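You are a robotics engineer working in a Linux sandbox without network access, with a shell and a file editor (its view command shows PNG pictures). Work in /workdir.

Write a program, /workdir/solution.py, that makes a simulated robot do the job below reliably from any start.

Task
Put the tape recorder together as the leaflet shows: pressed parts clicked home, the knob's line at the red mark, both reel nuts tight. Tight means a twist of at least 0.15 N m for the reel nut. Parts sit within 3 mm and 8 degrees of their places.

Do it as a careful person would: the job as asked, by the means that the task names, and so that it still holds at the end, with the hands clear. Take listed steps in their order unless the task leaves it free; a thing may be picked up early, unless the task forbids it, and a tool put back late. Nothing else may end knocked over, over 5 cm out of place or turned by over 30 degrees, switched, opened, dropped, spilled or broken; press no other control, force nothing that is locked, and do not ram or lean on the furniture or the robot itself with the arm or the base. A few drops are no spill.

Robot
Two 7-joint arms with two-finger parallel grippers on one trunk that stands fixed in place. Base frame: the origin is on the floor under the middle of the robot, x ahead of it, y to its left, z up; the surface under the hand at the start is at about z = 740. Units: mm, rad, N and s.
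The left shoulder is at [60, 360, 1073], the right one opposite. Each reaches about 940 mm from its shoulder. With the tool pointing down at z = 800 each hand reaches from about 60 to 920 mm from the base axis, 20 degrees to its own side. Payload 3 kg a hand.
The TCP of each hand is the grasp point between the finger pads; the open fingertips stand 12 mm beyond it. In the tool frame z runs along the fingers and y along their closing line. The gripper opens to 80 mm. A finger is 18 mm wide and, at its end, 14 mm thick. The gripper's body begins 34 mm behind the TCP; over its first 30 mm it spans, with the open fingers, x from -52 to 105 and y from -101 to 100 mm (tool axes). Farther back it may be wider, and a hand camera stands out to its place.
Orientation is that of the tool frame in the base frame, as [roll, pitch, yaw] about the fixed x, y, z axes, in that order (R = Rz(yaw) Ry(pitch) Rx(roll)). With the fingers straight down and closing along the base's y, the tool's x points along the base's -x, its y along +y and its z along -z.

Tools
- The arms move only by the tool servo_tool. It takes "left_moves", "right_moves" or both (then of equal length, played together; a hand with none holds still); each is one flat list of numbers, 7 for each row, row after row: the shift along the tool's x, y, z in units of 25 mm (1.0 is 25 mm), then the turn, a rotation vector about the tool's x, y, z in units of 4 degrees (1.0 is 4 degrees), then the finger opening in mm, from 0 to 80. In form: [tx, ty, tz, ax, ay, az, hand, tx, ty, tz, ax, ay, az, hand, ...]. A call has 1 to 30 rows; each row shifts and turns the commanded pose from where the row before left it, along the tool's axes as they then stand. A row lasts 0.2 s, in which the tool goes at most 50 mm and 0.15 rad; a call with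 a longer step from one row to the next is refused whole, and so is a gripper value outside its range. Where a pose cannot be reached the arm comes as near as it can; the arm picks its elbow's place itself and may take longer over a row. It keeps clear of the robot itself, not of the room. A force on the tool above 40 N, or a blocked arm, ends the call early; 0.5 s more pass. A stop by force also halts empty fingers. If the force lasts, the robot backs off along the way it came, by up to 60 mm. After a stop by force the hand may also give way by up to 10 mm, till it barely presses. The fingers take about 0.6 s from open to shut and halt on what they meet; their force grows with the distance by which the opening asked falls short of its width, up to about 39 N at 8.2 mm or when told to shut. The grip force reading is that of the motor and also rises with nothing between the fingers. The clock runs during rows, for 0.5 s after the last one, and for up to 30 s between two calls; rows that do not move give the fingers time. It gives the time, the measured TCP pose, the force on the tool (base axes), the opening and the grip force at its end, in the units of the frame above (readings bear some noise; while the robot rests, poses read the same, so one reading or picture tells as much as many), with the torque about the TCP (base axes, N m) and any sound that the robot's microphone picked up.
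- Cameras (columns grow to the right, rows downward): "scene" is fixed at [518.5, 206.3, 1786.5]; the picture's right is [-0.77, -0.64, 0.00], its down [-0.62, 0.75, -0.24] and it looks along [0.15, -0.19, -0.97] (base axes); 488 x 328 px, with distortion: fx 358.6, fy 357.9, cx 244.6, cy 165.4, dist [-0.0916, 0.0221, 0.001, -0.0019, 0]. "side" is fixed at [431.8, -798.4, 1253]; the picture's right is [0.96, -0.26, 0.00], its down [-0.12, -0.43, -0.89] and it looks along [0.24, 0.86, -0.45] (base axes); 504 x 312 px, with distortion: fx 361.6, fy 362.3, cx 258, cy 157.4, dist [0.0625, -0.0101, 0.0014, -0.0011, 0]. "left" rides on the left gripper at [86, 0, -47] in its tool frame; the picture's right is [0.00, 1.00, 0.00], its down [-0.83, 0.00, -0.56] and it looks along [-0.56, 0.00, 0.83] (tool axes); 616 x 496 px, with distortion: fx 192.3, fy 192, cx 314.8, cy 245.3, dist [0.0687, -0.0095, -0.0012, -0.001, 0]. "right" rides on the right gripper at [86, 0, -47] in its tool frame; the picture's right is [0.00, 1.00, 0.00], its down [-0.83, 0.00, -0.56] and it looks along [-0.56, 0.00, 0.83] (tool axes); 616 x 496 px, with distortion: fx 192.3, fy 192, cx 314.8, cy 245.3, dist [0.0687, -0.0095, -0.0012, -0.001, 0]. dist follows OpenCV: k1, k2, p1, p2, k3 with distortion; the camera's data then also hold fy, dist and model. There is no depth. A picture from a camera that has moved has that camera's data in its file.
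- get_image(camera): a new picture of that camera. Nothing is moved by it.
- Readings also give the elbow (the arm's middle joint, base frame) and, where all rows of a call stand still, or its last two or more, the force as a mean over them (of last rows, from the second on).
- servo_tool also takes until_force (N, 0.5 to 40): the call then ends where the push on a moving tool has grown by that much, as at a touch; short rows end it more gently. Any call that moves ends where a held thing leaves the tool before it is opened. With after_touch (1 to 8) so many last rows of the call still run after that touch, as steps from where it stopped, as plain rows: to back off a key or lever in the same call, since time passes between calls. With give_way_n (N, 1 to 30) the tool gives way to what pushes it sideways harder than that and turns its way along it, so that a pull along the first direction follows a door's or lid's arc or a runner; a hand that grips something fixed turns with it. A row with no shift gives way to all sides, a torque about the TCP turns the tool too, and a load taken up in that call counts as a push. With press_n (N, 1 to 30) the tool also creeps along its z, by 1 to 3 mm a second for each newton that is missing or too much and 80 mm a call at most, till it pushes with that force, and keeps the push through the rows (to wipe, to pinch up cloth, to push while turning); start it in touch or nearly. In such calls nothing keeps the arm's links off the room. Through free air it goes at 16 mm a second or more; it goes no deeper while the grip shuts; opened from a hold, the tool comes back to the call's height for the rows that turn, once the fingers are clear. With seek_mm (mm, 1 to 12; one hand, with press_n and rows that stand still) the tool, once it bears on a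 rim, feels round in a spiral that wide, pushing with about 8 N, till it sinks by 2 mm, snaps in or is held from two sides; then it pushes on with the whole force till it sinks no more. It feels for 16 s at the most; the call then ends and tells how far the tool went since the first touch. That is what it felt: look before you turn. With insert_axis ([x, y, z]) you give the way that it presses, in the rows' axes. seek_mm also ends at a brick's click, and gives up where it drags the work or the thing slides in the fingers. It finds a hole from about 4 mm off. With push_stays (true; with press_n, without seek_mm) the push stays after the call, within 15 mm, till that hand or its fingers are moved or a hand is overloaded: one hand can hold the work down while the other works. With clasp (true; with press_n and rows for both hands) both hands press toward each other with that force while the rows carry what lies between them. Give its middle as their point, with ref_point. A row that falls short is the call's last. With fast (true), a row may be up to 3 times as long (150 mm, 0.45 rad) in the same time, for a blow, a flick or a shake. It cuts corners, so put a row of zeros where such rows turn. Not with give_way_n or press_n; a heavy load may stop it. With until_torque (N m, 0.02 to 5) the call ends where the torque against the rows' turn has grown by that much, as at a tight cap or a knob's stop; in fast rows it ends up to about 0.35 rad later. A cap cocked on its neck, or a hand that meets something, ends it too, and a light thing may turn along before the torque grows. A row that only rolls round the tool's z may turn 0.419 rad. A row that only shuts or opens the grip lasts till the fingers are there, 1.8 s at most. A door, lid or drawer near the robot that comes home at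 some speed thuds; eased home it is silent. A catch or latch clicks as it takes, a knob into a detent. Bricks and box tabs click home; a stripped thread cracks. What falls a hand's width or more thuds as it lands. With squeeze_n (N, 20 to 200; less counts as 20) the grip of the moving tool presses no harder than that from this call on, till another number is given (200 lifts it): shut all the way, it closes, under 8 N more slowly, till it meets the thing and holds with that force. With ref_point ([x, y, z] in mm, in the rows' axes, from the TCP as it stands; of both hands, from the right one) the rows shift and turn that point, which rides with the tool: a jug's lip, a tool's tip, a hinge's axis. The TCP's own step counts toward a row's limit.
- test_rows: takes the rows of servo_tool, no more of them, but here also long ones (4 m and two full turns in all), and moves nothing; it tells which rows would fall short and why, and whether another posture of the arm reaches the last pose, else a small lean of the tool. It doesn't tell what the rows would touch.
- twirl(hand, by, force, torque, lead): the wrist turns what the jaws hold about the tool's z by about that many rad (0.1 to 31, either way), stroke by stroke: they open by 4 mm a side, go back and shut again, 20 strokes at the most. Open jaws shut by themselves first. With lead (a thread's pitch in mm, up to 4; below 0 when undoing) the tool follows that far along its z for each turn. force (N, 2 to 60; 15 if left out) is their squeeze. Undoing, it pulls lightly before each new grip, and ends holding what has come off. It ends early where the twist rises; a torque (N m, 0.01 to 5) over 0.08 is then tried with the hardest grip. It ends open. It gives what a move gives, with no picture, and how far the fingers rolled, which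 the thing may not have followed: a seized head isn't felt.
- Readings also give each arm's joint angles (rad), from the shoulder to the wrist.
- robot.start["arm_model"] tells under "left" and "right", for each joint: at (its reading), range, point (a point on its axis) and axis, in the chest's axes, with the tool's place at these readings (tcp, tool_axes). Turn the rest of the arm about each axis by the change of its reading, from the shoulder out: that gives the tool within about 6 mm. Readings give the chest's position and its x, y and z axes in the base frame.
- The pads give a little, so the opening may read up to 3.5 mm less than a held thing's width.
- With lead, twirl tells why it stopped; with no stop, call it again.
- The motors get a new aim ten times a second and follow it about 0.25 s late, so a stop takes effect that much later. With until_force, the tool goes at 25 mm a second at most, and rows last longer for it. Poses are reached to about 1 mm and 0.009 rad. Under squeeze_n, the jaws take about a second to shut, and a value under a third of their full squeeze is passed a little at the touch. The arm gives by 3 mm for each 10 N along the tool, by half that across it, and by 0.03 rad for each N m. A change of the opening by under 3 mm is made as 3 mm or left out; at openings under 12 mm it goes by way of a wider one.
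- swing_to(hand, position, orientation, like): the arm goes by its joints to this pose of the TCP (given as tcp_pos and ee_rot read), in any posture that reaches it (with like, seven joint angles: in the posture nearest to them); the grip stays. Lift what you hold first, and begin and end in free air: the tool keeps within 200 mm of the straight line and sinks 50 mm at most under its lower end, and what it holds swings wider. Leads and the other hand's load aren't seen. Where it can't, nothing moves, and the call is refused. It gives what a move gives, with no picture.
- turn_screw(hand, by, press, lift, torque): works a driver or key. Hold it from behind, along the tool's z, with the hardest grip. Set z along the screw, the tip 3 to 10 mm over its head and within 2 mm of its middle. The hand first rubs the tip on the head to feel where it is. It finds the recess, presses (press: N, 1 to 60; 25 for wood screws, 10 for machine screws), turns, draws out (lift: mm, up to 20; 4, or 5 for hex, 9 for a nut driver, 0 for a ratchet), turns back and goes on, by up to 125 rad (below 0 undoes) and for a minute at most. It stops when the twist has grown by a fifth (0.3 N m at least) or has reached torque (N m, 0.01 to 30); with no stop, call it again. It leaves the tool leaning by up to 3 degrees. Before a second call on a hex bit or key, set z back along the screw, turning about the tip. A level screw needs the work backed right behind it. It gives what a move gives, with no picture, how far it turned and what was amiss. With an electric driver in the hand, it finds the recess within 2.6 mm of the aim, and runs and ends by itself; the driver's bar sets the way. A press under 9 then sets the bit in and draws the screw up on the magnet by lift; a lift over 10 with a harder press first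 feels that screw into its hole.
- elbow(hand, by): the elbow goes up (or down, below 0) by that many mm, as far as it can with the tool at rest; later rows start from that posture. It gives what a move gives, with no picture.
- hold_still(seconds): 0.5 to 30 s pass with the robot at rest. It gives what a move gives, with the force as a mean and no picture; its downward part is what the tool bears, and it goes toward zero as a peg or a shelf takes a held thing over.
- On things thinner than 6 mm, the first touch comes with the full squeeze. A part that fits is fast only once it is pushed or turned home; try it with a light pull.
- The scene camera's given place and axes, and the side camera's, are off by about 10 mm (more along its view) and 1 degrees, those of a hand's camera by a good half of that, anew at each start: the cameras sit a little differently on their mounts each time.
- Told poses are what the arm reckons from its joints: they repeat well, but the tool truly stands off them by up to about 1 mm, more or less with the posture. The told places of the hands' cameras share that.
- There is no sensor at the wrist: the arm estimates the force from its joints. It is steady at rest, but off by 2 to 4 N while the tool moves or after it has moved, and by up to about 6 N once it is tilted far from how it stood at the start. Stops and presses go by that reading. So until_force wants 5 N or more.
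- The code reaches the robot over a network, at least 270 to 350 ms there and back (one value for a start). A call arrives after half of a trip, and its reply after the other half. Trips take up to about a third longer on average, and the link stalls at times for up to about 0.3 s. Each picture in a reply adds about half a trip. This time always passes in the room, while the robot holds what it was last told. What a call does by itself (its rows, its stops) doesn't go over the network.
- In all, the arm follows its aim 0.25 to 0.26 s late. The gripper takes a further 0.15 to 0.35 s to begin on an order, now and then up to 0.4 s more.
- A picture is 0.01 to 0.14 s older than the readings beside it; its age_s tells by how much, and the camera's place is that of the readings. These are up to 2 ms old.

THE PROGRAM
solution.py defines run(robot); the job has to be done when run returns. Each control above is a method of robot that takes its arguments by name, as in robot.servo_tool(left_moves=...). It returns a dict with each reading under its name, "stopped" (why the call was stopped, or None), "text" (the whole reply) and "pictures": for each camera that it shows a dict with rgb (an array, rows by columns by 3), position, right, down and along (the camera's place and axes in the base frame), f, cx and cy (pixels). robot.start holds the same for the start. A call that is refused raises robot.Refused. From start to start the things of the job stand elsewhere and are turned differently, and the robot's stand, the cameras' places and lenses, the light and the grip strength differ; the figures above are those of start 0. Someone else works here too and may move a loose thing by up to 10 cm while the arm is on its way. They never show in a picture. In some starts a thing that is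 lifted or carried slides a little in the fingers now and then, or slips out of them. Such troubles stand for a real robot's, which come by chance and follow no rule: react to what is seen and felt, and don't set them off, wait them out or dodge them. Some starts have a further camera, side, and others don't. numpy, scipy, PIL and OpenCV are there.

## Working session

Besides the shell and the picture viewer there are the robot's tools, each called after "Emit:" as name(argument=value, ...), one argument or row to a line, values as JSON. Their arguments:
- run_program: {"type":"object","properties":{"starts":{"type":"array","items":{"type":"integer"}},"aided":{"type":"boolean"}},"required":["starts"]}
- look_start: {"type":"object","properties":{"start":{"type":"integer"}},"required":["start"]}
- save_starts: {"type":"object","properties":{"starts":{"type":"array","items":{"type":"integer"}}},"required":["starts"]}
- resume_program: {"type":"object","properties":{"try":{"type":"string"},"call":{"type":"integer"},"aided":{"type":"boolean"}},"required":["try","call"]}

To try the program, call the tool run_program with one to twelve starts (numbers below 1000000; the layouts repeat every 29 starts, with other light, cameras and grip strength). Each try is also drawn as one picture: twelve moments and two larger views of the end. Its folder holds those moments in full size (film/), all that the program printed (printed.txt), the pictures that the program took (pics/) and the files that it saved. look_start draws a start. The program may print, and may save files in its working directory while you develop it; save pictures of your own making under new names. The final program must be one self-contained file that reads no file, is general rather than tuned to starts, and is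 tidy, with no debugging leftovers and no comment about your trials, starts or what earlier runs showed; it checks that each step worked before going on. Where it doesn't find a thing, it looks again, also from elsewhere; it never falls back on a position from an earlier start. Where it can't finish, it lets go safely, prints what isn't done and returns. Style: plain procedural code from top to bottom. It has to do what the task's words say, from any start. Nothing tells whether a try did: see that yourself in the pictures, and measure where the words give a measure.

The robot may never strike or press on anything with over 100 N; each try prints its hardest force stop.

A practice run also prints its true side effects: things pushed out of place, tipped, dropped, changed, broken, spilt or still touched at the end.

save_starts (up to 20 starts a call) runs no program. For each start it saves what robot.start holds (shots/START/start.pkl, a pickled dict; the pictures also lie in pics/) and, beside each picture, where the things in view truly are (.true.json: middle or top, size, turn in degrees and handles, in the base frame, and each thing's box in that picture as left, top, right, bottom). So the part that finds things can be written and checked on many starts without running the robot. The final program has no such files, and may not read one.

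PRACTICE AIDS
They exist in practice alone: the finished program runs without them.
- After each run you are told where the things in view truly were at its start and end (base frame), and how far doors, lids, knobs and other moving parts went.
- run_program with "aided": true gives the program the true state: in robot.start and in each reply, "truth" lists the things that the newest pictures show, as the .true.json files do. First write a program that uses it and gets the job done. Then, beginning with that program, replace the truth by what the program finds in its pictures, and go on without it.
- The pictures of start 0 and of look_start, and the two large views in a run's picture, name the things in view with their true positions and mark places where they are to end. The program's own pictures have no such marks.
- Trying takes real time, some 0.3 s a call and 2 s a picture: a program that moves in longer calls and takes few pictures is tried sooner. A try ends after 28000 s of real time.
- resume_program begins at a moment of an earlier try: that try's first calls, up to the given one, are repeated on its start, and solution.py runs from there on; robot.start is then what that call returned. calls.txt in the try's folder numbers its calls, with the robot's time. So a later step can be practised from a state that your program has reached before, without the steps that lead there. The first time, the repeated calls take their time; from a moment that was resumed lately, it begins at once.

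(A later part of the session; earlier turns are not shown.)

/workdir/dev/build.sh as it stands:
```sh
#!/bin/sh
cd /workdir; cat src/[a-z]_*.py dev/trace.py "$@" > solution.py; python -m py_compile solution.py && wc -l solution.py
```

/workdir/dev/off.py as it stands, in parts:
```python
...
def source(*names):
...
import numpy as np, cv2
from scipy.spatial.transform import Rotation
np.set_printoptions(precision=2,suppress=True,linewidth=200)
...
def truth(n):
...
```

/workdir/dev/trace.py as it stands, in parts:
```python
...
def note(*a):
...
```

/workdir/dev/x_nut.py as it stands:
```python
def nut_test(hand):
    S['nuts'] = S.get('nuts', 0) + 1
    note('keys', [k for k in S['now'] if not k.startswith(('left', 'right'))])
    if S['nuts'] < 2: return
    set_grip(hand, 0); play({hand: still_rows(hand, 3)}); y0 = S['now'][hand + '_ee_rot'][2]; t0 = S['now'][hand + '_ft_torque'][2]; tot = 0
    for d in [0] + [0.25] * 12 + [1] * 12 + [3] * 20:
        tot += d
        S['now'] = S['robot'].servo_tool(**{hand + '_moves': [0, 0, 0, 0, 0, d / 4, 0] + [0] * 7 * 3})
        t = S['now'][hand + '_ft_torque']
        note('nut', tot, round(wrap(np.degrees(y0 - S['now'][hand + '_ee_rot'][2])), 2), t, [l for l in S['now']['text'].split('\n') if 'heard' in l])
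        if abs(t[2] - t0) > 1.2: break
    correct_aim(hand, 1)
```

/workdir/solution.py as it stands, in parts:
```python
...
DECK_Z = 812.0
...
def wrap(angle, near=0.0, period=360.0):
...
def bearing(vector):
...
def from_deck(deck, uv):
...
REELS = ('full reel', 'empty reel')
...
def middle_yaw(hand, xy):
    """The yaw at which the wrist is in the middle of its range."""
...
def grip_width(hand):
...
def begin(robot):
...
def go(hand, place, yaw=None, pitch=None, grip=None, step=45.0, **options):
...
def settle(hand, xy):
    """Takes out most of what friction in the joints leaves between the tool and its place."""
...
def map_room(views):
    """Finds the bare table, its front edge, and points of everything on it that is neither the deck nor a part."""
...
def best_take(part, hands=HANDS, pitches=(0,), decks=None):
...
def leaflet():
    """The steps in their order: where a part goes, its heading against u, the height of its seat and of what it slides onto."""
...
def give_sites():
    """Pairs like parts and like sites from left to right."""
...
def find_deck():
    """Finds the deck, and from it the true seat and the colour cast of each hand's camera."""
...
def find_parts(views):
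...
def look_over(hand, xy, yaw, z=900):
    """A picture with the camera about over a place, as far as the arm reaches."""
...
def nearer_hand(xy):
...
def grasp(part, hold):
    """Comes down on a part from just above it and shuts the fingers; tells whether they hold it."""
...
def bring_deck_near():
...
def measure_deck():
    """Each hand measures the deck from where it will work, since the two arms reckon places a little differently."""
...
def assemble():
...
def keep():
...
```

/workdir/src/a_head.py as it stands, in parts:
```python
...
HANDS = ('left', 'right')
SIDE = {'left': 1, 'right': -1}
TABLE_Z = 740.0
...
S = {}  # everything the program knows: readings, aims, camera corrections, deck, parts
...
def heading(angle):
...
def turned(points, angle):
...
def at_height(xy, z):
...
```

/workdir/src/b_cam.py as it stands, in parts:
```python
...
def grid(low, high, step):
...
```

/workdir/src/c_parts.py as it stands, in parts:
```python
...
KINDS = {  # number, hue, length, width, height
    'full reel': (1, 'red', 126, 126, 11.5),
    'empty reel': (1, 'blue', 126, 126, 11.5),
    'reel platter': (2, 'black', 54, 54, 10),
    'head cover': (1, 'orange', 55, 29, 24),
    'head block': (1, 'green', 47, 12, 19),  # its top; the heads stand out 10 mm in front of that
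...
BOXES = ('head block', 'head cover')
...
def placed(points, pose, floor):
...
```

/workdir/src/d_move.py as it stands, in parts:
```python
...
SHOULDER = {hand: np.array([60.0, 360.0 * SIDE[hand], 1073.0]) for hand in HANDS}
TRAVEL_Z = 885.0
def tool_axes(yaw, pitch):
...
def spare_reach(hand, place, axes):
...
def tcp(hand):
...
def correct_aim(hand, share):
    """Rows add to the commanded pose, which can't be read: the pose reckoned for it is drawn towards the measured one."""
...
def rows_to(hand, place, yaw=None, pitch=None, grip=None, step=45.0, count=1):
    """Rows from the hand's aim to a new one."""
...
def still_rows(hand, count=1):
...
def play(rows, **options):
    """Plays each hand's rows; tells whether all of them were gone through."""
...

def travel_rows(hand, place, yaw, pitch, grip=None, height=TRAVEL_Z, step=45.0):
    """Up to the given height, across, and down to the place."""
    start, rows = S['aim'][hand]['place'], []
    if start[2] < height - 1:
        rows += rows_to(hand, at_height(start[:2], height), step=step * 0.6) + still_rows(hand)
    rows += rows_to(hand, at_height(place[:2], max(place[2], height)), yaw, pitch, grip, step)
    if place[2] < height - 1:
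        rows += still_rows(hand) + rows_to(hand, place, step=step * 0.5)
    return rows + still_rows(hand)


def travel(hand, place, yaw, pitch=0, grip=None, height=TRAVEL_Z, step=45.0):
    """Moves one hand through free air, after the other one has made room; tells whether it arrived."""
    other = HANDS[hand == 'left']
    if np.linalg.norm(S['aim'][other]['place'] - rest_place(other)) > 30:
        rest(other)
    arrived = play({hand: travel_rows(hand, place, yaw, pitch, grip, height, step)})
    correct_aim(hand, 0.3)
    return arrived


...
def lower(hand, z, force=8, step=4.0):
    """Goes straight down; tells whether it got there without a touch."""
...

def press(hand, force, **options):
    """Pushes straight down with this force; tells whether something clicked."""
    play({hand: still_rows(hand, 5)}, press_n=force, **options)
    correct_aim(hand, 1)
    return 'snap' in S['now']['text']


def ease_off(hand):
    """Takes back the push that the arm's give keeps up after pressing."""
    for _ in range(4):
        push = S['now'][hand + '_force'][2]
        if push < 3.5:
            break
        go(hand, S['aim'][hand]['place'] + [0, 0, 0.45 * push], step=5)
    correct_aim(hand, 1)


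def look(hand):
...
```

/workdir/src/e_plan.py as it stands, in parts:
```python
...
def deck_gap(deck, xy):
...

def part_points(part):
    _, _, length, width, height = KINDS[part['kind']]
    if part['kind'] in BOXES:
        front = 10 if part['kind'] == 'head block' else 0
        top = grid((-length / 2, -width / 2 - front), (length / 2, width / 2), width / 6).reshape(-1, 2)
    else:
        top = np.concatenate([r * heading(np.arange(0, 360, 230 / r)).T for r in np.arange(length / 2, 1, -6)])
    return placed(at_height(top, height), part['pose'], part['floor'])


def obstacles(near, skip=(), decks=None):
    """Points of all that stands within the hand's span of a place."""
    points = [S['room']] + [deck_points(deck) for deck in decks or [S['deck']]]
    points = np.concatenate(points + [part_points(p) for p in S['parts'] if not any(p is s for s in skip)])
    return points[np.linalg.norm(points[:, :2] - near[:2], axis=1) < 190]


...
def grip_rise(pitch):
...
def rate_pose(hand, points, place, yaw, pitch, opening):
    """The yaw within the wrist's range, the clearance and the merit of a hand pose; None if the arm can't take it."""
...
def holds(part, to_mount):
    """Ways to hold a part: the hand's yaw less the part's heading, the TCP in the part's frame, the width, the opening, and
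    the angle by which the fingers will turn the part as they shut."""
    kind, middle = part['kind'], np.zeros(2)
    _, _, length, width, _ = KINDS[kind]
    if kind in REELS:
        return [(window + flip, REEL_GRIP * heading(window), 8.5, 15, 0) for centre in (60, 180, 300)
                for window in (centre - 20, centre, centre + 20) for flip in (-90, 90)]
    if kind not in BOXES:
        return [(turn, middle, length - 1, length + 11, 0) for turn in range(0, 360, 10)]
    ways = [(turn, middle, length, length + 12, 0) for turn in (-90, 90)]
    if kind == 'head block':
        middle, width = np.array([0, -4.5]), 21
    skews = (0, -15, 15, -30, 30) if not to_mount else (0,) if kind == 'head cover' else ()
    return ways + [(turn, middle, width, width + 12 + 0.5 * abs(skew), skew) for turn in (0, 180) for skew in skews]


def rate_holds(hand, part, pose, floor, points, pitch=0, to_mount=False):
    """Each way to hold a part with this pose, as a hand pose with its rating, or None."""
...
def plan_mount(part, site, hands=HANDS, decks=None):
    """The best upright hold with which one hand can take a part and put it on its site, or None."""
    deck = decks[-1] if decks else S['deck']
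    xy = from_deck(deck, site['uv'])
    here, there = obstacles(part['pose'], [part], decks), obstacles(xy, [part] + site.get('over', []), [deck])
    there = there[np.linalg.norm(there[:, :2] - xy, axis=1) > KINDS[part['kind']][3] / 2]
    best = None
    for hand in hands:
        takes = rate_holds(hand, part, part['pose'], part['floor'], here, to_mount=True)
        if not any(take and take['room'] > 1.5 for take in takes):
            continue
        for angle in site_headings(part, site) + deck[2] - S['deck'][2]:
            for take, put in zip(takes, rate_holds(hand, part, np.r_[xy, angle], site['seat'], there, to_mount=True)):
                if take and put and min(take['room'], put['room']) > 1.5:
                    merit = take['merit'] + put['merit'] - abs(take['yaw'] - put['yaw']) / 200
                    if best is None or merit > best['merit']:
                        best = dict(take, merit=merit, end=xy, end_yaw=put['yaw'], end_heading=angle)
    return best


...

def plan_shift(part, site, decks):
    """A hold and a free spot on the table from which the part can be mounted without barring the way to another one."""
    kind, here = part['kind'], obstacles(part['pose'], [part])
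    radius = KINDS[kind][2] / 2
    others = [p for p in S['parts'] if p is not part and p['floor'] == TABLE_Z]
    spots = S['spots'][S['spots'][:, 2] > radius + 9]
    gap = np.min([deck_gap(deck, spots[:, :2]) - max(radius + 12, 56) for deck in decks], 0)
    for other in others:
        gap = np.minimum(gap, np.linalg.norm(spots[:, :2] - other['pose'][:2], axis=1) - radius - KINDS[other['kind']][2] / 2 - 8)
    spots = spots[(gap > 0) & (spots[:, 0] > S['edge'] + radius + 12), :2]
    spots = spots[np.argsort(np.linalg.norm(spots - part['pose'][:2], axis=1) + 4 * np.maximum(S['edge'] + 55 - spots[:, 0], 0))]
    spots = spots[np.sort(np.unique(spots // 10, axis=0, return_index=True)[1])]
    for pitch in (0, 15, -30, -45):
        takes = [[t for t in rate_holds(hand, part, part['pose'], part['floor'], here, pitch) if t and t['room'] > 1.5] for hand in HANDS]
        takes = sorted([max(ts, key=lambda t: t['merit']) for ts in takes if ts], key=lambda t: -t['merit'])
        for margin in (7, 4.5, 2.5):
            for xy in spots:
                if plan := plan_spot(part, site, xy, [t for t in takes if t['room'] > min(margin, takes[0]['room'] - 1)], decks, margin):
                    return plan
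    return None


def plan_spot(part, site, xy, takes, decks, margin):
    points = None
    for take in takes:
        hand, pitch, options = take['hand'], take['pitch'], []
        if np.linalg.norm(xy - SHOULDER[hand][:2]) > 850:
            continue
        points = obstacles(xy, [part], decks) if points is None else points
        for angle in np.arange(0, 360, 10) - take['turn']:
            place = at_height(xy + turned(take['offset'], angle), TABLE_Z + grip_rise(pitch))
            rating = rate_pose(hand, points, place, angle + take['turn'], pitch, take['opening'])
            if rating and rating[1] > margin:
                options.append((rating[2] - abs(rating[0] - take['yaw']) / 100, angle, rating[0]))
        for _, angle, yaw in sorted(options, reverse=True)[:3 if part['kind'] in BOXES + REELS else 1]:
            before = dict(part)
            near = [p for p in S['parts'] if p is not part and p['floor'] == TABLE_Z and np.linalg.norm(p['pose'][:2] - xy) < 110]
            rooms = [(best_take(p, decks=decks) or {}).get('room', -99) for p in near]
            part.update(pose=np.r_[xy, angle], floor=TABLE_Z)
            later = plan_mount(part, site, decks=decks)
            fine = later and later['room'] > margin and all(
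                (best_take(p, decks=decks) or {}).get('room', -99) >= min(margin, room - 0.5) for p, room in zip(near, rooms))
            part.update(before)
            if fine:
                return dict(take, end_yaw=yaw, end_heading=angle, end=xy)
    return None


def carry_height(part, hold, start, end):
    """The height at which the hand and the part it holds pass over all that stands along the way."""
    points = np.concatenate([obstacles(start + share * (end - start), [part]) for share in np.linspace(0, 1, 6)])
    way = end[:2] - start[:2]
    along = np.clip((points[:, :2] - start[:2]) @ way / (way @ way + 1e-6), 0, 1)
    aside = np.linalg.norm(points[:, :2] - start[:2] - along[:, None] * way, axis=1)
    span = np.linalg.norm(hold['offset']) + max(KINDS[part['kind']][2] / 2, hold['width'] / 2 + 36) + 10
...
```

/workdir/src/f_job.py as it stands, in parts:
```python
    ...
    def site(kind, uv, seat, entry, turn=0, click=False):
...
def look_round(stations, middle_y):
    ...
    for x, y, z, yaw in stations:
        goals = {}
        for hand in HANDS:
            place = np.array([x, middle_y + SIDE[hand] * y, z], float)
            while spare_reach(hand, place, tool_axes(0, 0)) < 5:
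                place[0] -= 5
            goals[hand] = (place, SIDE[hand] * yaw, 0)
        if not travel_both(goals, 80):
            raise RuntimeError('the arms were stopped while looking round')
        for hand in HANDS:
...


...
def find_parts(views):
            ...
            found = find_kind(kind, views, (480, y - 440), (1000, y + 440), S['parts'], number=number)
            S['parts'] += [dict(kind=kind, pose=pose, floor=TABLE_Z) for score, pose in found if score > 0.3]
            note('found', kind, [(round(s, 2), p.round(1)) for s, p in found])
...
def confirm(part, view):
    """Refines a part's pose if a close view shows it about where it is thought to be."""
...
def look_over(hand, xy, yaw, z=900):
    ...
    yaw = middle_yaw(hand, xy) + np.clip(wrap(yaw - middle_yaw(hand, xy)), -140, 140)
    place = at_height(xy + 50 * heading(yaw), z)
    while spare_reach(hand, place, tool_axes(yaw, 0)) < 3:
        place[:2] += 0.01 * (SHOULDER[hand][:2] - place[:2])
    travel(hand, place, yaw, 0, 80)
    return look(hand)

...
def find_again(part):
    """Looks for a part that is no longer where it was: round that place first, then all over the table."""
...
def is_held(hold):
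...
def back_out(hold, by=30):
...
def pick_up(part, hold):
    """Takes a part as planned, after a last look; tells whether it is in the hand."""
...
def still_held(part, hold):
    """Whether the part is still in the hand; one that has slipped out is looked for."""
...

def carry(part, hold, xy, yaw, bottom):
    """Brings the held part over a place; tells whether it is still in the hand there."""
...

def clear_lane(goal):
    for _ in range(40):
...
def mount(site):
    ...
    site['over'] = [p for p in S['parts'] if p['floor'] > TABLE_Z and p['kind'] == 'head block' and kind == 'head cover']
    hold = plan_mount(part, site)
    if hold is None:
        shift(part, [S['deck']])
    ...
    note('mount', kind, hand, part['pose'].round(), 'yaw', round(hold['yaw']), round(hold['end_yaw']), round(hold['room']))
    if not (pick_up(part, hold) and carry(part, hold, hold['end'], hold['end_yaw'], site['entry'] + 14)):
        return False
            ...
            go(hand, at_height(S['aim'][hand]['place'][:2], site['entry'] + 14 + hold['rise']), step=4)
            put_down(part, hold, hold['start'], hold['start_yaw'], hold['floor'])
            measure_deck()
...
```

View /workdir/dev/m.png

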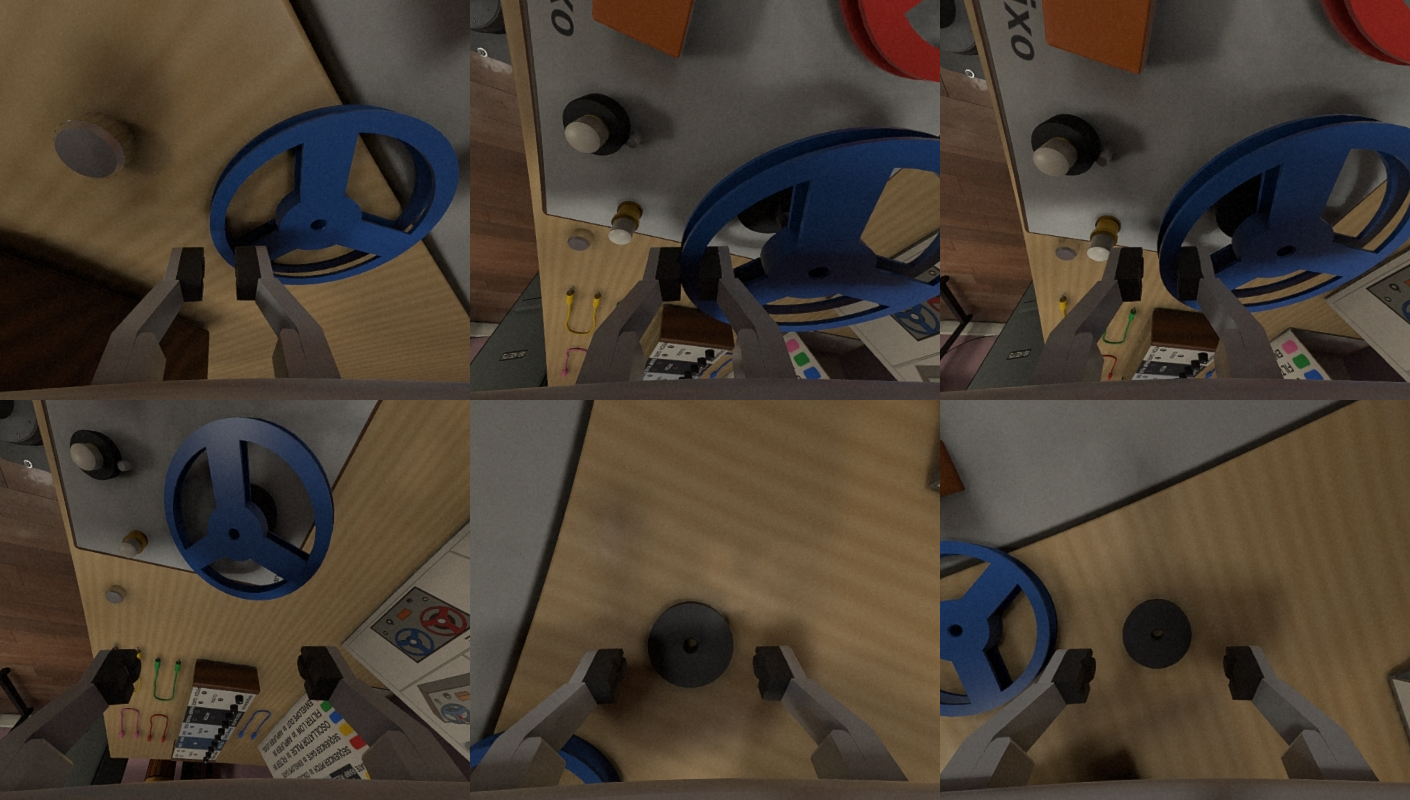

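```bash
cd /workdir; python - <<'EOF'
s=open('src/d_move.py').read()
old=s[s.index("def travel_rows("):s.index("def travel(")]
new='''def within_reach(hand, place, yaw, pitch, spare):
    place = np.array(place, float)
    while spare_reach(hand, place, tool_axes(yaw, pitch)) < spare:
        place[:2] += 0.005 * (SHOULDER[hand][:2] - place[:2])
    return place


def way_across(hand, place, yaw, pitch, height):
    """The poses from the hand's aim to a new one at some height: straight on, or bent inwards where the arm is too short."""
    aim = S['aim'][hand]
    ends = np.array([[*aim['place'][:2], max(aim['place'][2], height), aim['yaw'], aim['pitch']], [*place[:2], max(place[2], height), yaw, pitch]])
    line = [(pose[:3], *pose[3:]) for pose in np.linspace(*ends, 17)[1:]]
    bent = [(within_reach(hand, *pose, 2), *pose[1:]) for pose in line[:-1]]
    return line[-1:] if all(np.array_equal(a[0], b[0]) for a, b in zip(line, bent)) else bent + line[-1:]


def travel_rows(hand, place, yaw, pitch, grip=None, height=TRAVEL_Z, step=45.0):
    """Up to the given height, across, and down to the place."""
    start, rows = S['aim'][hand]['place'], []
    if start[2] < height - 1:
        rows += rows_to(hand, at_height(start[:2], height), step=step * 0.6) + still_rows(hand)
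    for pose in way_across(hand, place, yaw, pitch, height):
        rows += rows_to(hand, *pose, grip, step)
    if place[2] < height - 1:
        rows += still_rows(hand) + rows_to(hand, place, step=step * 0.5)
    return rows + still_rows(hand)


'''
s=s.replace(old,new)
old=s[s.index("def press("):s.index("def ease_off(")]
new='''def press(hand, force, **options):
    """Pushes straight down with this force till the hand sinks no further; tells whether something clicked."""
    for _ in range(4):
        play({hand: still_rows(hand, 5)}, press_n=force, **options)
        correct_aim(hand, 1)
        if options or 'snap' in S['now']['text'] or S['now'][hand + '_force'][2] > force - 2.5:
            break
    return 'snap' in S['now']['text']


'''
s=s.replace(old,new)
open('src/d_move.py','w').write(s)

s=open('src/e_plan.py').read()
old=s[s.index("def part_points("):s.index("def obstacles(")]
new='''def part_points(part):
    _, _, length, width, height = KINDS[part['kind']]
    front = 10 if part['kind'] == 'head block' else 0
    if part['lean'] % 180:
        top, height = grid((-length / 2, -height / 2), (length / 2, height / 2), height / 4).reshape(-1, 2), width + front
    elif part['kind'] in BOXES:
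        top = grid((-length / 2, -width / 2 - front), (length / 2, width / 2), width / 6).reshape(-1, 2) * [1, heading(part['lean'])[0]]
    else:
        top = np.concatenate([r * heading(np.arange(0, 360, 230 / r)).T for r in np.arange(length / 2, 1, -6)])
    return placed(at_height(top, height), part['pose'], part['floor'])


'''
s=s.replace(old,new)
s=s.replace("""    if kind not in BOXES:
        return [(turn, middle, length - 1, length + 11, 0) for turn in range(0, 360, 10)]
    ways = [(turn, middle, length, length + 12, 0) for turn in (-90, 90)]
""","""    if kind not in BOXES:
        return [(turn, middle, length - 1, length + 11, 0) for turn in ((-90, 90) if part['lean'] % 180 else range(0, 360, 10))]
    ways = [(turn, middle, length, length + 12, 0) for turn in (-90, 90)]
    if part['lean']:
        return ways
""")
s=s.replace("abs(take['yaw'] - put['yaw']) / 200","abs(take['yaw'] - put['yaw']) / 100")
s=s.replace("best = dict(take, merit=merit, end=xy, end_yaw=put['yaw'], end_heading=angle)","best = dict(take, merit=merit, end=xy, end_yaw=put['yaw'], end_pitch=0, end_heading=angle)")
s=s.replace("return dict(take, end_yaw=yaw, end_heading=angle, end=xy)","return dict(take, end=xy, end_yaw=yaw, end_pitch=pitch)")
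old=s[s.index("def plan_shift("):s.index("    for pitch in (0, 15, -30, -45):")]
new='''def free_spots(part, decks, radius):
    """Places on the table with this much room all round, the nearest first."""
    others = [p for p in S['parts'] if p is not part and p['floor'] == TABLE_Z]
    spots = S['spots'][S['spots'][:, 2] > radius + 9]
    gap = np.min([deck_gap(deck, spots[:, :2]) - max(radius + 12, 56) for deck in decks], 0)
    for other in others:
        gap = np.minimum(gap, np.linalg.norm(spots[:, :2] - other['pose'][:2], axis=1) - radius - KINDS[other['kind']][2] / 2 - 8)
    spots = spots[(gap > 0) & (spots[:, 0] > S['edge'] + radius + 12), :2]
    spots = spots[np.argsort(np.linalg.norm(spots - part['pose'][:2], axis=1) + 4 * np.maximum(S['edge'] + 55 - spots[:, 0], 0))]
    return spots[np.sort(np.unique(spots // 10, axis=0, return_index=True)[1])]


def plan_righting(part, decks):
    """A hold for a fallen part, and a spot where the hand sets it down pitched so far over that it tips a quarter turn on."""
    here = obstacles(part['pose'], [part])
    for pitch, end_pitch in ((18, -45), (-45, 18), (-30, 18), (0, -45), (0, 18)):
        takes = [t for hand in HANDS for t in rate_holds(hand, part, part['pose'], part['floor'], here, pitch)
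                 if t and t['room'] > 1.5 and (part['lean'] == 180 or t['turn'] * part['lean'] * (pitch - end_pitch) > 0)]
        if not takes:
            continue
        take = max(takes, key=lambda t: t['merit'])
        for margin in (14, 4):
            for xy in free_spots(part, decks, KINDS[part['kind']][2] / 2 + margin):
                points, place = obstacles(xy, [part]), at_height(xy, TABLE_Z + grip_rise(end_pitch))
                puts = [r for yaw in range(0, 360, 20) if (r := rate_pose(take['hand'], points, place, yaw, end_pitch, take['opening']))]
                puts = [put for put in puts if put[1] > margin]
                if puts and xy[0] > S['edge'] + 45:
                    return dict(take, end=xy, end_yaw=max(puts, key=lambda put: put[2])[0], end_pitch=end_pitch)
    return None


def plan_shift(part, site, decks):
    """A hold and a free spot on the table from which the part can be mounted without barring the way to another one."""
    here, spots = obstacles(part['pose'], [part]), free_spots(part, decks, KINDS[part['kind']][2] / 2)
'''
s=s.replace(old,new)
old=s[s.index("def carry_height("):]
new='''def carry_height(part, hold, place, yaw, pitch):
    """The height at which the hand and the part it holds pass over all that stands along the way to a place."""
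    corners = [tcp(hold['hand'])] + [pose[0] for pose in way_across(hold['hand'], place, yaw, pitch, TABLE_Z + 40)]
    way = np.concatenate([np.linspace(a, b, 2 + int(np.linalg.norm(b - a) / 10)) for a, b in zip(corners, corners[1:])])
    points = np.concatenate([obstacles(spot, [part]) for spot in [*way[::12], place]])
    aside = cKDTree(way[:, :2]).query(points[:, :2])[0]
    span = np.linalg.norm(hold['offset']) + max(KINDS[part['kind']][2] / 2, hold['width'] / 2 + 36) + 10
    tilted = hold['pitch'] or pitch
    return max(points[aside < span, 2].max(initial=TABLE_Z + 10) + (34 if tilted else 28),
               points[aside < 130, 2].max(initial=TABLE_Z) + (25 if tilted else -20))
'''
s=s.replace(old,new)
open('src/e_plan.py','w').write(s)
s=open('src/a_head.py').read()
s=s.replace("from scipy.spatial.transform","from scipy.spatial import cKDTree\nfrom scipy.spatial.transform"); open('src/a_head.py','w').write(s)

s=open('src/f_job.py').read()
s=s.replace("dict(kind=kind, pose=pose, floor=TABLE_Z) for score","dict(kind=kind, pose=pose, floor=TABLE_Z, lean=0) for score")
s=s.replace("""        goals = {}
        for hand in HANDS:
            place = np.array([x, middle_y + SIDE[hand] * y, z], float)
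            while spare_reach(hand, place, tool_axes(0, 0)) < 5:
                place[0] -= 5
            goals[hand] = (place, SIDE[hand] * yaw, 0)
""","""        goals = {hand: (within_reach(hand, (x, middle_y + SIDE[hand] * y, z), 0, 0, 5), SIDE[hand] * yaw, 0) for hand in HANDS}
""")
s=s.replace("""    place = at_height(xy + 50 * heading(yaw), z)
    while spare_reach(hand, place, tool_axes(yaw, 0)) < 3:
        place[:2] += 0.01 * (SHOULDER[hand][:2] - place[:2])
    travel(hand, place, yaw, 0, 80)
""","""    travel(hand, within_reach(hand, at_height(xy + 50 * heading(yaw), z), yaw, 0, 3), yaw, 0, 80)
""")
old=s[s.index("def carry("):s.index("def clear_lane(")]
new='''def carry(part, hold, xy, yaw, pitch, bottom):
    """Brings the held part over a place; tells whether it is still in the hand there."""
    hand = hold['hand']
    place = at_height(xy + turned(hold['offset'], yaw - hold['turn']), bottom + hold['rise'])
    height = max(carry_height(part, hold, place, yaw, pitch), place[2])
    for _ in range(2):
        if travel(hand, place, yaw, pitch, height=height, step=36) or not is_held(hold):
            return still_held(part, hold)
        height += 30
    raise RuntimeError(f"the arm was stopped with the {part['kind']} in the hand")


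def bottom_of(hold):
    return tcp(hold['hand'])[2] - hold['rise']


def put_down(part, hold, xy, yaw, pitch, floor=TABLE_Z):
    hand, tips = hold['hand'], pitch != hold['pitch']
    if tips:
        hold['rise'] = grip_rise(pitch)
    if not carry(part, hold, xy, yaw, pitch, floor + (18 if tips else 10)):
        return
    lower(hand, floor + hold['rise'] - 0.3, 6, 2)
    if bottom_of(hold) > floor + 2 and not pitch:
        press(hand, 6)
    part.update(pose=np.r_[xy, yaw - hold['turn']], floor=floor)
    note('put', part['kind'], round(bottom_of(hold) - floor, 1))
    back_out(hold)
    if tips or not confirm(part, look(hand)):
        find_again(part)


def shift(part, decks):
    """Moves a part to a free spot from which it can be mounted, or tips a fallen one towards upright."""
    hold = plan_righting(part, decks) if part['lean'] else plan_shift(part, part['site'], decks)
    if hold is None:
        raise RuntimeError(f"there is no room to take or to put down the {part['kind']}")
    note('shift', part['kind'], hold['hand'], part['pose'].round(), part['lean'], hold['end'], 'yaw', round(hold['yaw']), round(hold['end_yaw']), hold['pitch'], hold['end_pitch'], round(hold['room']))
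    if pick_up(part, hold):
        put_down(part, hold, hold['end'], hold['end_yaw'], hold['end_pitch'])


'''
s=s.replace(old,new)
s=s.replace("carry(part, hold, hold['end'], hold['end_yaw'], site['entry'] + 14)","carry(part, hold, hold['end'], hold['end_yaw'], 0, site['entry'] + 14)")
s=s.replace("hold['start'], hold['start_yaw'], hold['floor'])","hold['start'], hold['start_yaw'], 0, hold['floor'])")
s=s.replace("    hold = plan_mount(part, site)\n","    hold = None if part['lean'] else plan_mount(part, site)\n")
open('src/f_job.py','w').write(s)
EOF
cd dev; python - <<'EOF'
from off import *
for n in range(29):
    T=truth(n); d=[t for t in T if t['name']=='tape recorder'][0]; y=d['centre'][1]
    P=[t for t in T if t['name'] in source('a','b','c')['KINDS']]
    print(n,d['centre'][:2],d['yaw'],'lane',sum(abs(t['centre'][1]-y)<205 and t['centre'][0]<800 for t in P),[(t['name'][:2],*map(int,t['centre'][:2])) for t in P if t['name'].endswith('reel') or 'platter' in t['name']])
EOF
```

```text
0 [866.0, 5.0] -90.0 lane 8 [('re', 691, -43), ('fu', 833, -277), ('re', 703, -215), ('em', 804, 255)]
1 [883.0, 26.0] -97.0 lane 7 [('re', 687, -28), ('fu', 838, -261), ('re', 620, -167), ('em', 799, 283)]
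2 [858.0, -31.0] -94.0 lane 5 [('re', 612, 95), ('fu', 902, -296), ('re', 631, 5), ('em', 854, 265)]
3 [871.0, 13.0] -90.0 lane 8 [('re', 931, 247), ('fu', 854, -268), ('re', 710, -109), ('em', 780, 247)]
4 [876.0, 8.0] -98.0 lane 8 [('re', 671, 151), ('fu', 883, -265), ('re', 650, -113), ('em', 808, 298)]
5 [864.0, 65.0] -89.0 lane 7 [('re', 899, 307), ('fu', 830, -227), ('re', 601, 49), ('em', 749, 368)]
6 [882.0, -29.0] -91.0 lane 7 [('re', 642, 123), ('fu', 827, -303), ('re', 623, -94), ('em', 825, 217)]
7 [879.0, -55.0] 92.0 lane 9 [('re', 675, 201), ('fu', 738, -322), ('re', 676, 70), ('em', 885, 208)]
8 [894.0, 115.0] -88.0 lane 7 [('re', 610, 322), ('fu', 870, -140), ('re', 649, -83), ('em', 808, 358)]
9 [858.0, -48.0] -91.0 lane 9 [('re', 688, 47), ('fu', 832, -313), ('re', 614, -204), ('em', 787, 201)]
10 [851.0, 79.0] -93.0 lane 7 [('re', 666, 186), ('fu', 785, -180), ('re', 628, -82), ('em', 821, 314)]
11 [886.0, 106.0] -88.0 lane 8 [('re', 665, 226), ('fu', 854, -146), ('re', 665, 26), ('em', 825, 353)]
12 [876.0, 19.0] -90.0 lane 8 [('re', 661, 199), ('fu', 797, -211), ('re', 722, -93), ('em', 861, 277)]
13 [843.0, 7.0] -87.0 lane 9 [('re', 642, 152), ('fu', 788, -243), ('re', 612, -50), ('em', 705, 282)]
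14 [872.0, 49.0] -94.0 lane 7 [('re', 626, 97), ('fu', 853, -217), ('re', 593, -262), ('em', 789, 301)]
15 [862.0, 1.0] -94.0 lane 6 [('re', 678, 82), ('fu', 808, -279), ('re', 691, -150), ('em', 884, 258)]
16 [855.0, 10.0] -90.0 lane 10 [('re', 685, 88), ('fu', 857, -264), ('re', 621, -305), ('em', 826, 271)]
17 [868.0, 9.0] -87.0 lane 6 [('re', 691, 157), ('fu', 844, -281), ('re', 640, -47), ('em', 874, 251)]
18 [873.0, -31.0] -89.0 lane 8 [('re', 602, -5), ('fu', 815, -267), ('re', 657, -247), ('em', 793, 206)]
19 [899.0, 19.0] -90.0 lane 8 [('re', 631, 157), ('fu', 879, -252), ('re', 710, -174), ('em', 842, 249)]
20 [899.0, 78.0] -84.0 lane 9 [('re', 674, 389), ('fu', 869, -187), ('re', 632, -10), ('em', 803, 319)]
21 [877.0, -24.0] -83.0 lane 7 [('re', 576, 211), ('fu', 774, -274), ('re', 643, -312), ('em', 934, 233)]
22 [867.0, 68.0] -93.0 lane 6 [('re', 644, 194), ('fu', 776, -223), ('re', 650, 116), ('em', 785, 326)]
23 [901.0, 95.0] -87.0 lane 8 [('re', 700, 250), ('fu', 864, -182), ('re', 705, -70), ('em', 835, 352)]
24 [852.0, 7.0] -91.0 lane 8 [('re', 615, 351), ('fu', 857, -268), ('re', 675, -288), ('em', 845, 273)]
25 [880.0, 72.0] -92.0 lane 8 [('re', 674, 178), ('fu', 861, -204), ('re', 608, 56), ('em', 775, 300)]
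26 [872.0, -93.0] -95.0 lane 8 [('re', 589, -13), ('fu', 795, -375), ('re', 692, -188), ('em', 803, 178)]
27 [873.0, -44.0] -89.0 lane 5 [('re', 579, -4), ('fu', 936, -319), ('re', 603, -314), ('em', 832, 220)]
28 [883.0, 67.0] -93.0 lane 8 [('re', 696, 389), ('fu', 838, -226), ('re', 698, 129), ('em', 831, 320)]
```

```bash
cd /workdir; cat > dev/x_exp.py <<'EOF'
def true_of(kind, xy):
    return min([t for t in S['truth'] if t['name'] == kind], key=lambda t: np.hypot(*(xy - t['centre'][:2])))
def reel_grid(site, hold):
    hand = hold['hand']; part = site['part']; c = S['aim'][hand]['place'].copy(); c[:2] = tcp(hand)[:2]
    rad = -turned(hold['offset'], hold['end_heading']) / 59; tan = turned(rad, 90)
    look(hand); t = true_of(site['kind'], hold['end']); p = true_of('reel platter', hold['end'])
    note('GRID', hand, 'tcp', tcp(hand), 'reel', t['centre'], t['tilt'], 'platter', p['centre'], 'rad', rad, 'w', grip_width(hand))
    for i, (a, b) in enumerate([(0, 0), (1, 0), (-1, 0), (0, 1), (0, -1), (2, 0), (-2, 0), (0, 2), (0, -2), (3, 0), (-3, 0), (0, 3), (0, -3)]):
        xy = c[:2] + a * rad + b * tan
        go(hand, at_height(xy, c[2])); settle(hand, xy); e = tcp(hand)[:2] - c[:2]; f0 = np.array(S['now'][hand + '_force']); t0 = np.array(S['now'][hand + '_ft_torque'])
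        free = lower(hand, site['entry'] - 9 + hold['rise'], 5, 1.5); e2 = tcp(hand)[:2] - c[:2]
        note('G', (a, b), 'real', np.round([e @ rad, e @ tan], 1), np.round([e2 @ rad, e2 @ tan], 1), 'free', free, 'depth', round(site['entry'] - bottom_of(hold), 1), 'dF', S['now'][hand + '_force'] - f0, 'dT', S['now'][hand + '_ft_torque'] - t0, 'w', grip_width(hand))
        go(hand, at_height(S['aim'][hand]['place'][:2], c[2]), step=4)
        if i % 4 == 0:
            look(hand); t = true_of(site['kind'], hold['end']); note('  reel', tcp(hand), t['centre'], t['tilt'], t['yaw'])
    go(hand, c); settle(hand, c[:2])
_slide = slide_on
def slide_on(site, hold):
    if site['kind'] in REELS: reel_grid(site, hold)
    return _slide(site, hold)
def true_up(site, hold):
    return True
def tip_find(part):
    xy = part['pose'][:2]; hand = nearer_hand(xy)
    for turn in (60, -60): look_over(hand, xy, middle_yaw(hand, xy) + turn, 920 if part['floor'] == TABLE_Z else 960)
    t = true_of(part['kind'], xy); note('TIP', part['kind'], 'pred', part['pose'], part['lean'], 'truth', t['centre'], t['yaw'], t['tilt'])
    part['pose'][:2] = t['centre'][:2]; return t
def tip(part, onward, spot=None):
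    real = part['lean']; part['lean'] = 180 if real % 180 == 0 else -real if onward else real
    hold = plan_righting(part, [S['deck']]); part['lean'] = real
    if hold is None: note('no plan'); return
    note('tip', part['kind'], hold['hand'], part['pose'].round(), real, hold['end'], 'yaw', round(hold['yaw']), round(hold['end_yaw']), hold['pitch'], hold['end_pitch'], round(hold['room']))
    hand = hold['hand']; travel(hand, hold['place'] + [0, 0, 28], hold['yaw'], hold['pitch'], hold['opening']); look(hand); note('CLOSE', part['kind'], part['pose'], real)
    if not grasp(part, hold): tip_find(part); return
    floor = TABLE_Z
    if spot is not None: hold['end'], floor = spot, DECK_Z; hold['end_yaw'] = wrap(middle_yaw(hand, spot) - 135 * SIDE[hand], middle_yaw(hand, spot)); hold['end_pitch'] = -45
    hold['rise'] = grip_rise(hold['end_pitch'])
    if not carry(part, hold, hold['end'], hold['end_yaw'], hold['end_pitch'], floor + 18): return
    lower(hand, floor + hold['rise'] - 0.3, 6, 2); note('put', round(bottom_of(hold) - floor, 1)); back_out(hold)
    turn = hold['turn'] if real % 180 or part['kind'] in BOXES else 90
    part.update(pose=np.r_[hold['end'], hold['end_yaw'] - turn], floor=floor, lean=int(wrap(real - 90 * np.sign(turn) * np.sign(hold['pitch'] - hold['end_pitch']), 1)))
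    t = tip_find(part)
    if abs(t['tilt'] - abs(part['lean'])) > 30: note('NOT AS PREDICTED'); part['lean'] = real
def find_again(part, _f=find_again):
    if S.get('tipping'): tip_find(part)
    else: _f(part)
def _run(robot):
    begin(robot); S['sites'] = leaflet(); map_room(find_parts(find_deck())); give_sites(); keep(); y = S['deck'][1]
    if abs(y - 5) < 15:
        S['tipping'] = True
        for kind in (('head block', 'speed knob', 'roller cap', 'guide roller') if y < 5 else ('head cover', 'reel nut', 'roller cap', 'pinch roller')):
            part = min([p for p in S['parts'] if p['kind'] == kind], key=lambda p: p['pose'][0])
            for onward in (True, True, False, False)[:2 if 'roller' == kind[-6:] else 4]:
                tip(part, onward)
        for kind, uv in (('roller cap', (-45, -25)), ('reel nut', (25, -20))):
            part = min([p for p in S['parts'] if p['kind'] == kind and p['lean'] == 0], key=lambda p: p['pose'][0])
            if y < 5: tip(part, True, from_deck(S['deck'], uv))
            else:
                hold = best_take(part, pitches=(15,)); xy = from_deck(S['deck'], uv); hold.update(end=xy, end_yaw=bearing(xy - SHOULDER[hold['hand']][:2]))
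                if pick_up(part, hold): put_down(part, hold, xy, hold['end_yaw'], 15, DECK_Z); tip_find(part)
        return
    bring_deck_near(); measure_deck(); keep()
    S['sites'] = S['sites'][9:]
    assemble()
EOF
sed -i "s/    if S\['nuts'\] < 2: return/    pass/" dev/x_nut.py; dev/build.sh dev/x_nut.py dev/x_exp.py; cat > dev/dry.py <<'EOF'
# pyflakes-like check: undefined names
import ast,builtins,sys
src=open('/workdir/solution.py').read(); t=ast.parse(src)
names={n.id for n in ast.walk(t) if isinstance(n,ast.Name) and isinstance(n.ctx,ast.Store)}|{n.name for n in ast.walk(t) if isinstance(n,ast.FunctionDef)}|{a.arg for n in ast.walk(t) if isinstance(n,ast.arguments) for a in n.args+n.kwonlyargs+[x for x in (n.vararg,n.kwarg) if x]}|{(a.asname or a.name) for n in ast.walk(t) if isinstance(n,(ast.Import,ast.ImportFrom)) for a in n.names}|set(dir(builtins))|{n.name for n in ast.walk(t) if isinstance(n,ast.ExceptHandler)}
used={n.id for n in ast.walk(t) if isinstance(n,ast.Name) and isinstance(n.ctx,ast.Load)}
print('undefined',used-names); print('unused',{n.name for n in t.body if isinstance(n,ast.FunctionDef)}|{x.id for n in t.body if isinstance(n,ast.Assign) for x in n.targets if isinstance(x,ast.Name)} and ({n.name for n in t.body if isinstance(n,ast.FunctionDef)}|{x.id for n in t.body if isinstance(n,ast.Assign) for x in n.targets if isinstance(x,ast.Name)})-used)
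EOF
python dev/dry.py; cat dev/v3.py
```

```text
1504 solution.py
undefined set()
unused {'snapshot'}
from off import *
G=source(*'abcdef'); S=G['S']; ims=[]; cand={**pickle.load(open('cand0.pkl','rb'))}
def draw(goal,moves):
    y0=S['deck'][1]; im=np.full((560,900,3),255,np.uint8); P=lambda p:(int(450-(p[1]-y0)),int(1030-p[0]))
    for s in S['spots']:
        if s[2]>0: cv2.circle(im,P(s),2,(200,230,245),-1)
    for p in S['room'][np.argsort(S['room'][:,2])]: cv2.circle(im,P(p),2,(255-int((p[2]-750)*3),0,int((p[2]-750)*3)),-1)
    for d in (S['deck'],goal): cv2.polylines(im,[np.int32([P(G['from_deck'](d,np.array(c)*G['CASE'])) for c in ((1,1),(1,-1),(-1,-1),(-1,1))])],True,(0,0,0))
    for p in S['parts']:
        for q in G['part_points'](p): cv2.circle(im,P(q),1,(0,120,0),-1)
    for a,b in moves: cv2.arrowedLine(im,P(a),P(b),(0,0,255),1,tipLength=0.03)
    return cv2.resize(im,None,fx=.56,fy=.56,interpolation=cv2.INTER_AREA)
for d in sorted(glob.glob('/workdir/runs/017_*'))[int(sys.argv[1]):int(sys.argv[2])]:
    V,T,ds=calibrated(G,d); views=V['left']+V['right']; t0=time.time()
    S['parts']=[dict(kind=t['name'],floor=740.,pose=np.array([*t['centre'][:2],t['yaw']+(90 if t['name'] in('speed knob',*G['REELS']) else 0)])) for t in T if t['name'] in G['KINDS']]
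    G['map_room'](views); S['sites']=G['leaflet'](); G['give_sites'](); goal=G['deck_goal'](); moves=[]; out=''
    for p in sorted([p for p in S['parts'] if G['in_lane'](p,goal)],key=lambda p:-G['KINDS'][p['kind']][2]):
        pl=G['plan_shift'](p,p['site'],[S['deck'],goal])
        if pl: moves.append((p['pose'].copy(),pl['end'])); p['pose']=np.r_[pl['end'],pl['end_heading']]; out+=' %s%d'%(pl['hand'][0],pl['pitch'])
        else: out+=' NONE:'+p['kind']
    ims.append(draw(goal,moves)); S['deck']=goal; out+=' t%.0f |'%(time.time()-t0)
    for s in S['sites']:
        p=s['part']; s['over']=[q for q in S['parts'] if q['floor']>740 and q['kind']=='head block' and s['kind']=='head cover']; pl=G['plan_mount'](p,s)
        if not pl:
            sh=G['plan_shift'](p,s,[goal]); out+=' ['+p['kind']+(' %s%d]'%(sh['hand'][0],sh['pitch']) if sh else ' NONE]')
            if sh: p['pose']=np.r_[sh['end'],sh['end_heading']]; pl=G['plan_mount'](p,s)
        if pl: out+=' %s%.0f'%(pl['hand'][0],pl['room'])
        p.update(pose=np.r_[G['from_deck'](goal,s['uv']),pl['end_heading'] if pl else 0],floor=s['seat'])
    print(d.split('start')[1],S['edge'],goal,len(S['room']),out,'t%.0f'%(time.time()-t0),flush=True)
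sheet(ims,3,f'm{sys.argv[1]}.png')
```

```bash
cd /workdir && ls && wc -l src/*.py dev/*.py solution.py && cat dev/build.sh
```

```text
__pycache__
dev
pics
runs
shots
solution.py
src
start0
    57 src/a_head.py
   184 src/b_cam.py
   231 src/c_parts.py
   199 src/d_move.py
   234 src/e_plan.py
   482 src/f_job.py
    72 dev/base.py
    56 dev/calib0.py
    28 dev/cam.py
    11 dev/crops.py
     6 dev/dry.py
    41 dev/feat.py
    12 dev/mont.py
    60 dev/off.py
    16 dev/q.py
    15 dev/r1.py
    12 dev/r2.py
    13 dev/r3.py
    46 dev/t0.py
    15 dev/t1.py
    41 dev/trace.py
     9 dev/truthtab.py
    11 dev/v1.py
    14 dev/v2.py
     5 dev/v2s.py
    30 dev/v3.py
    12 dev/v4.py
    27 dev/v5.py
    15 dev/v6.py
    64 dev/x_exp.py
    12 dev/x_nut.py
  1504 solution.py
  3534 total
#!/bin/sh
cd /workdir; cat src/[a-z]_*.py dev/trace.py "$@" > solution.py; python -m py_compile solution.py && wc -l solution.py
```

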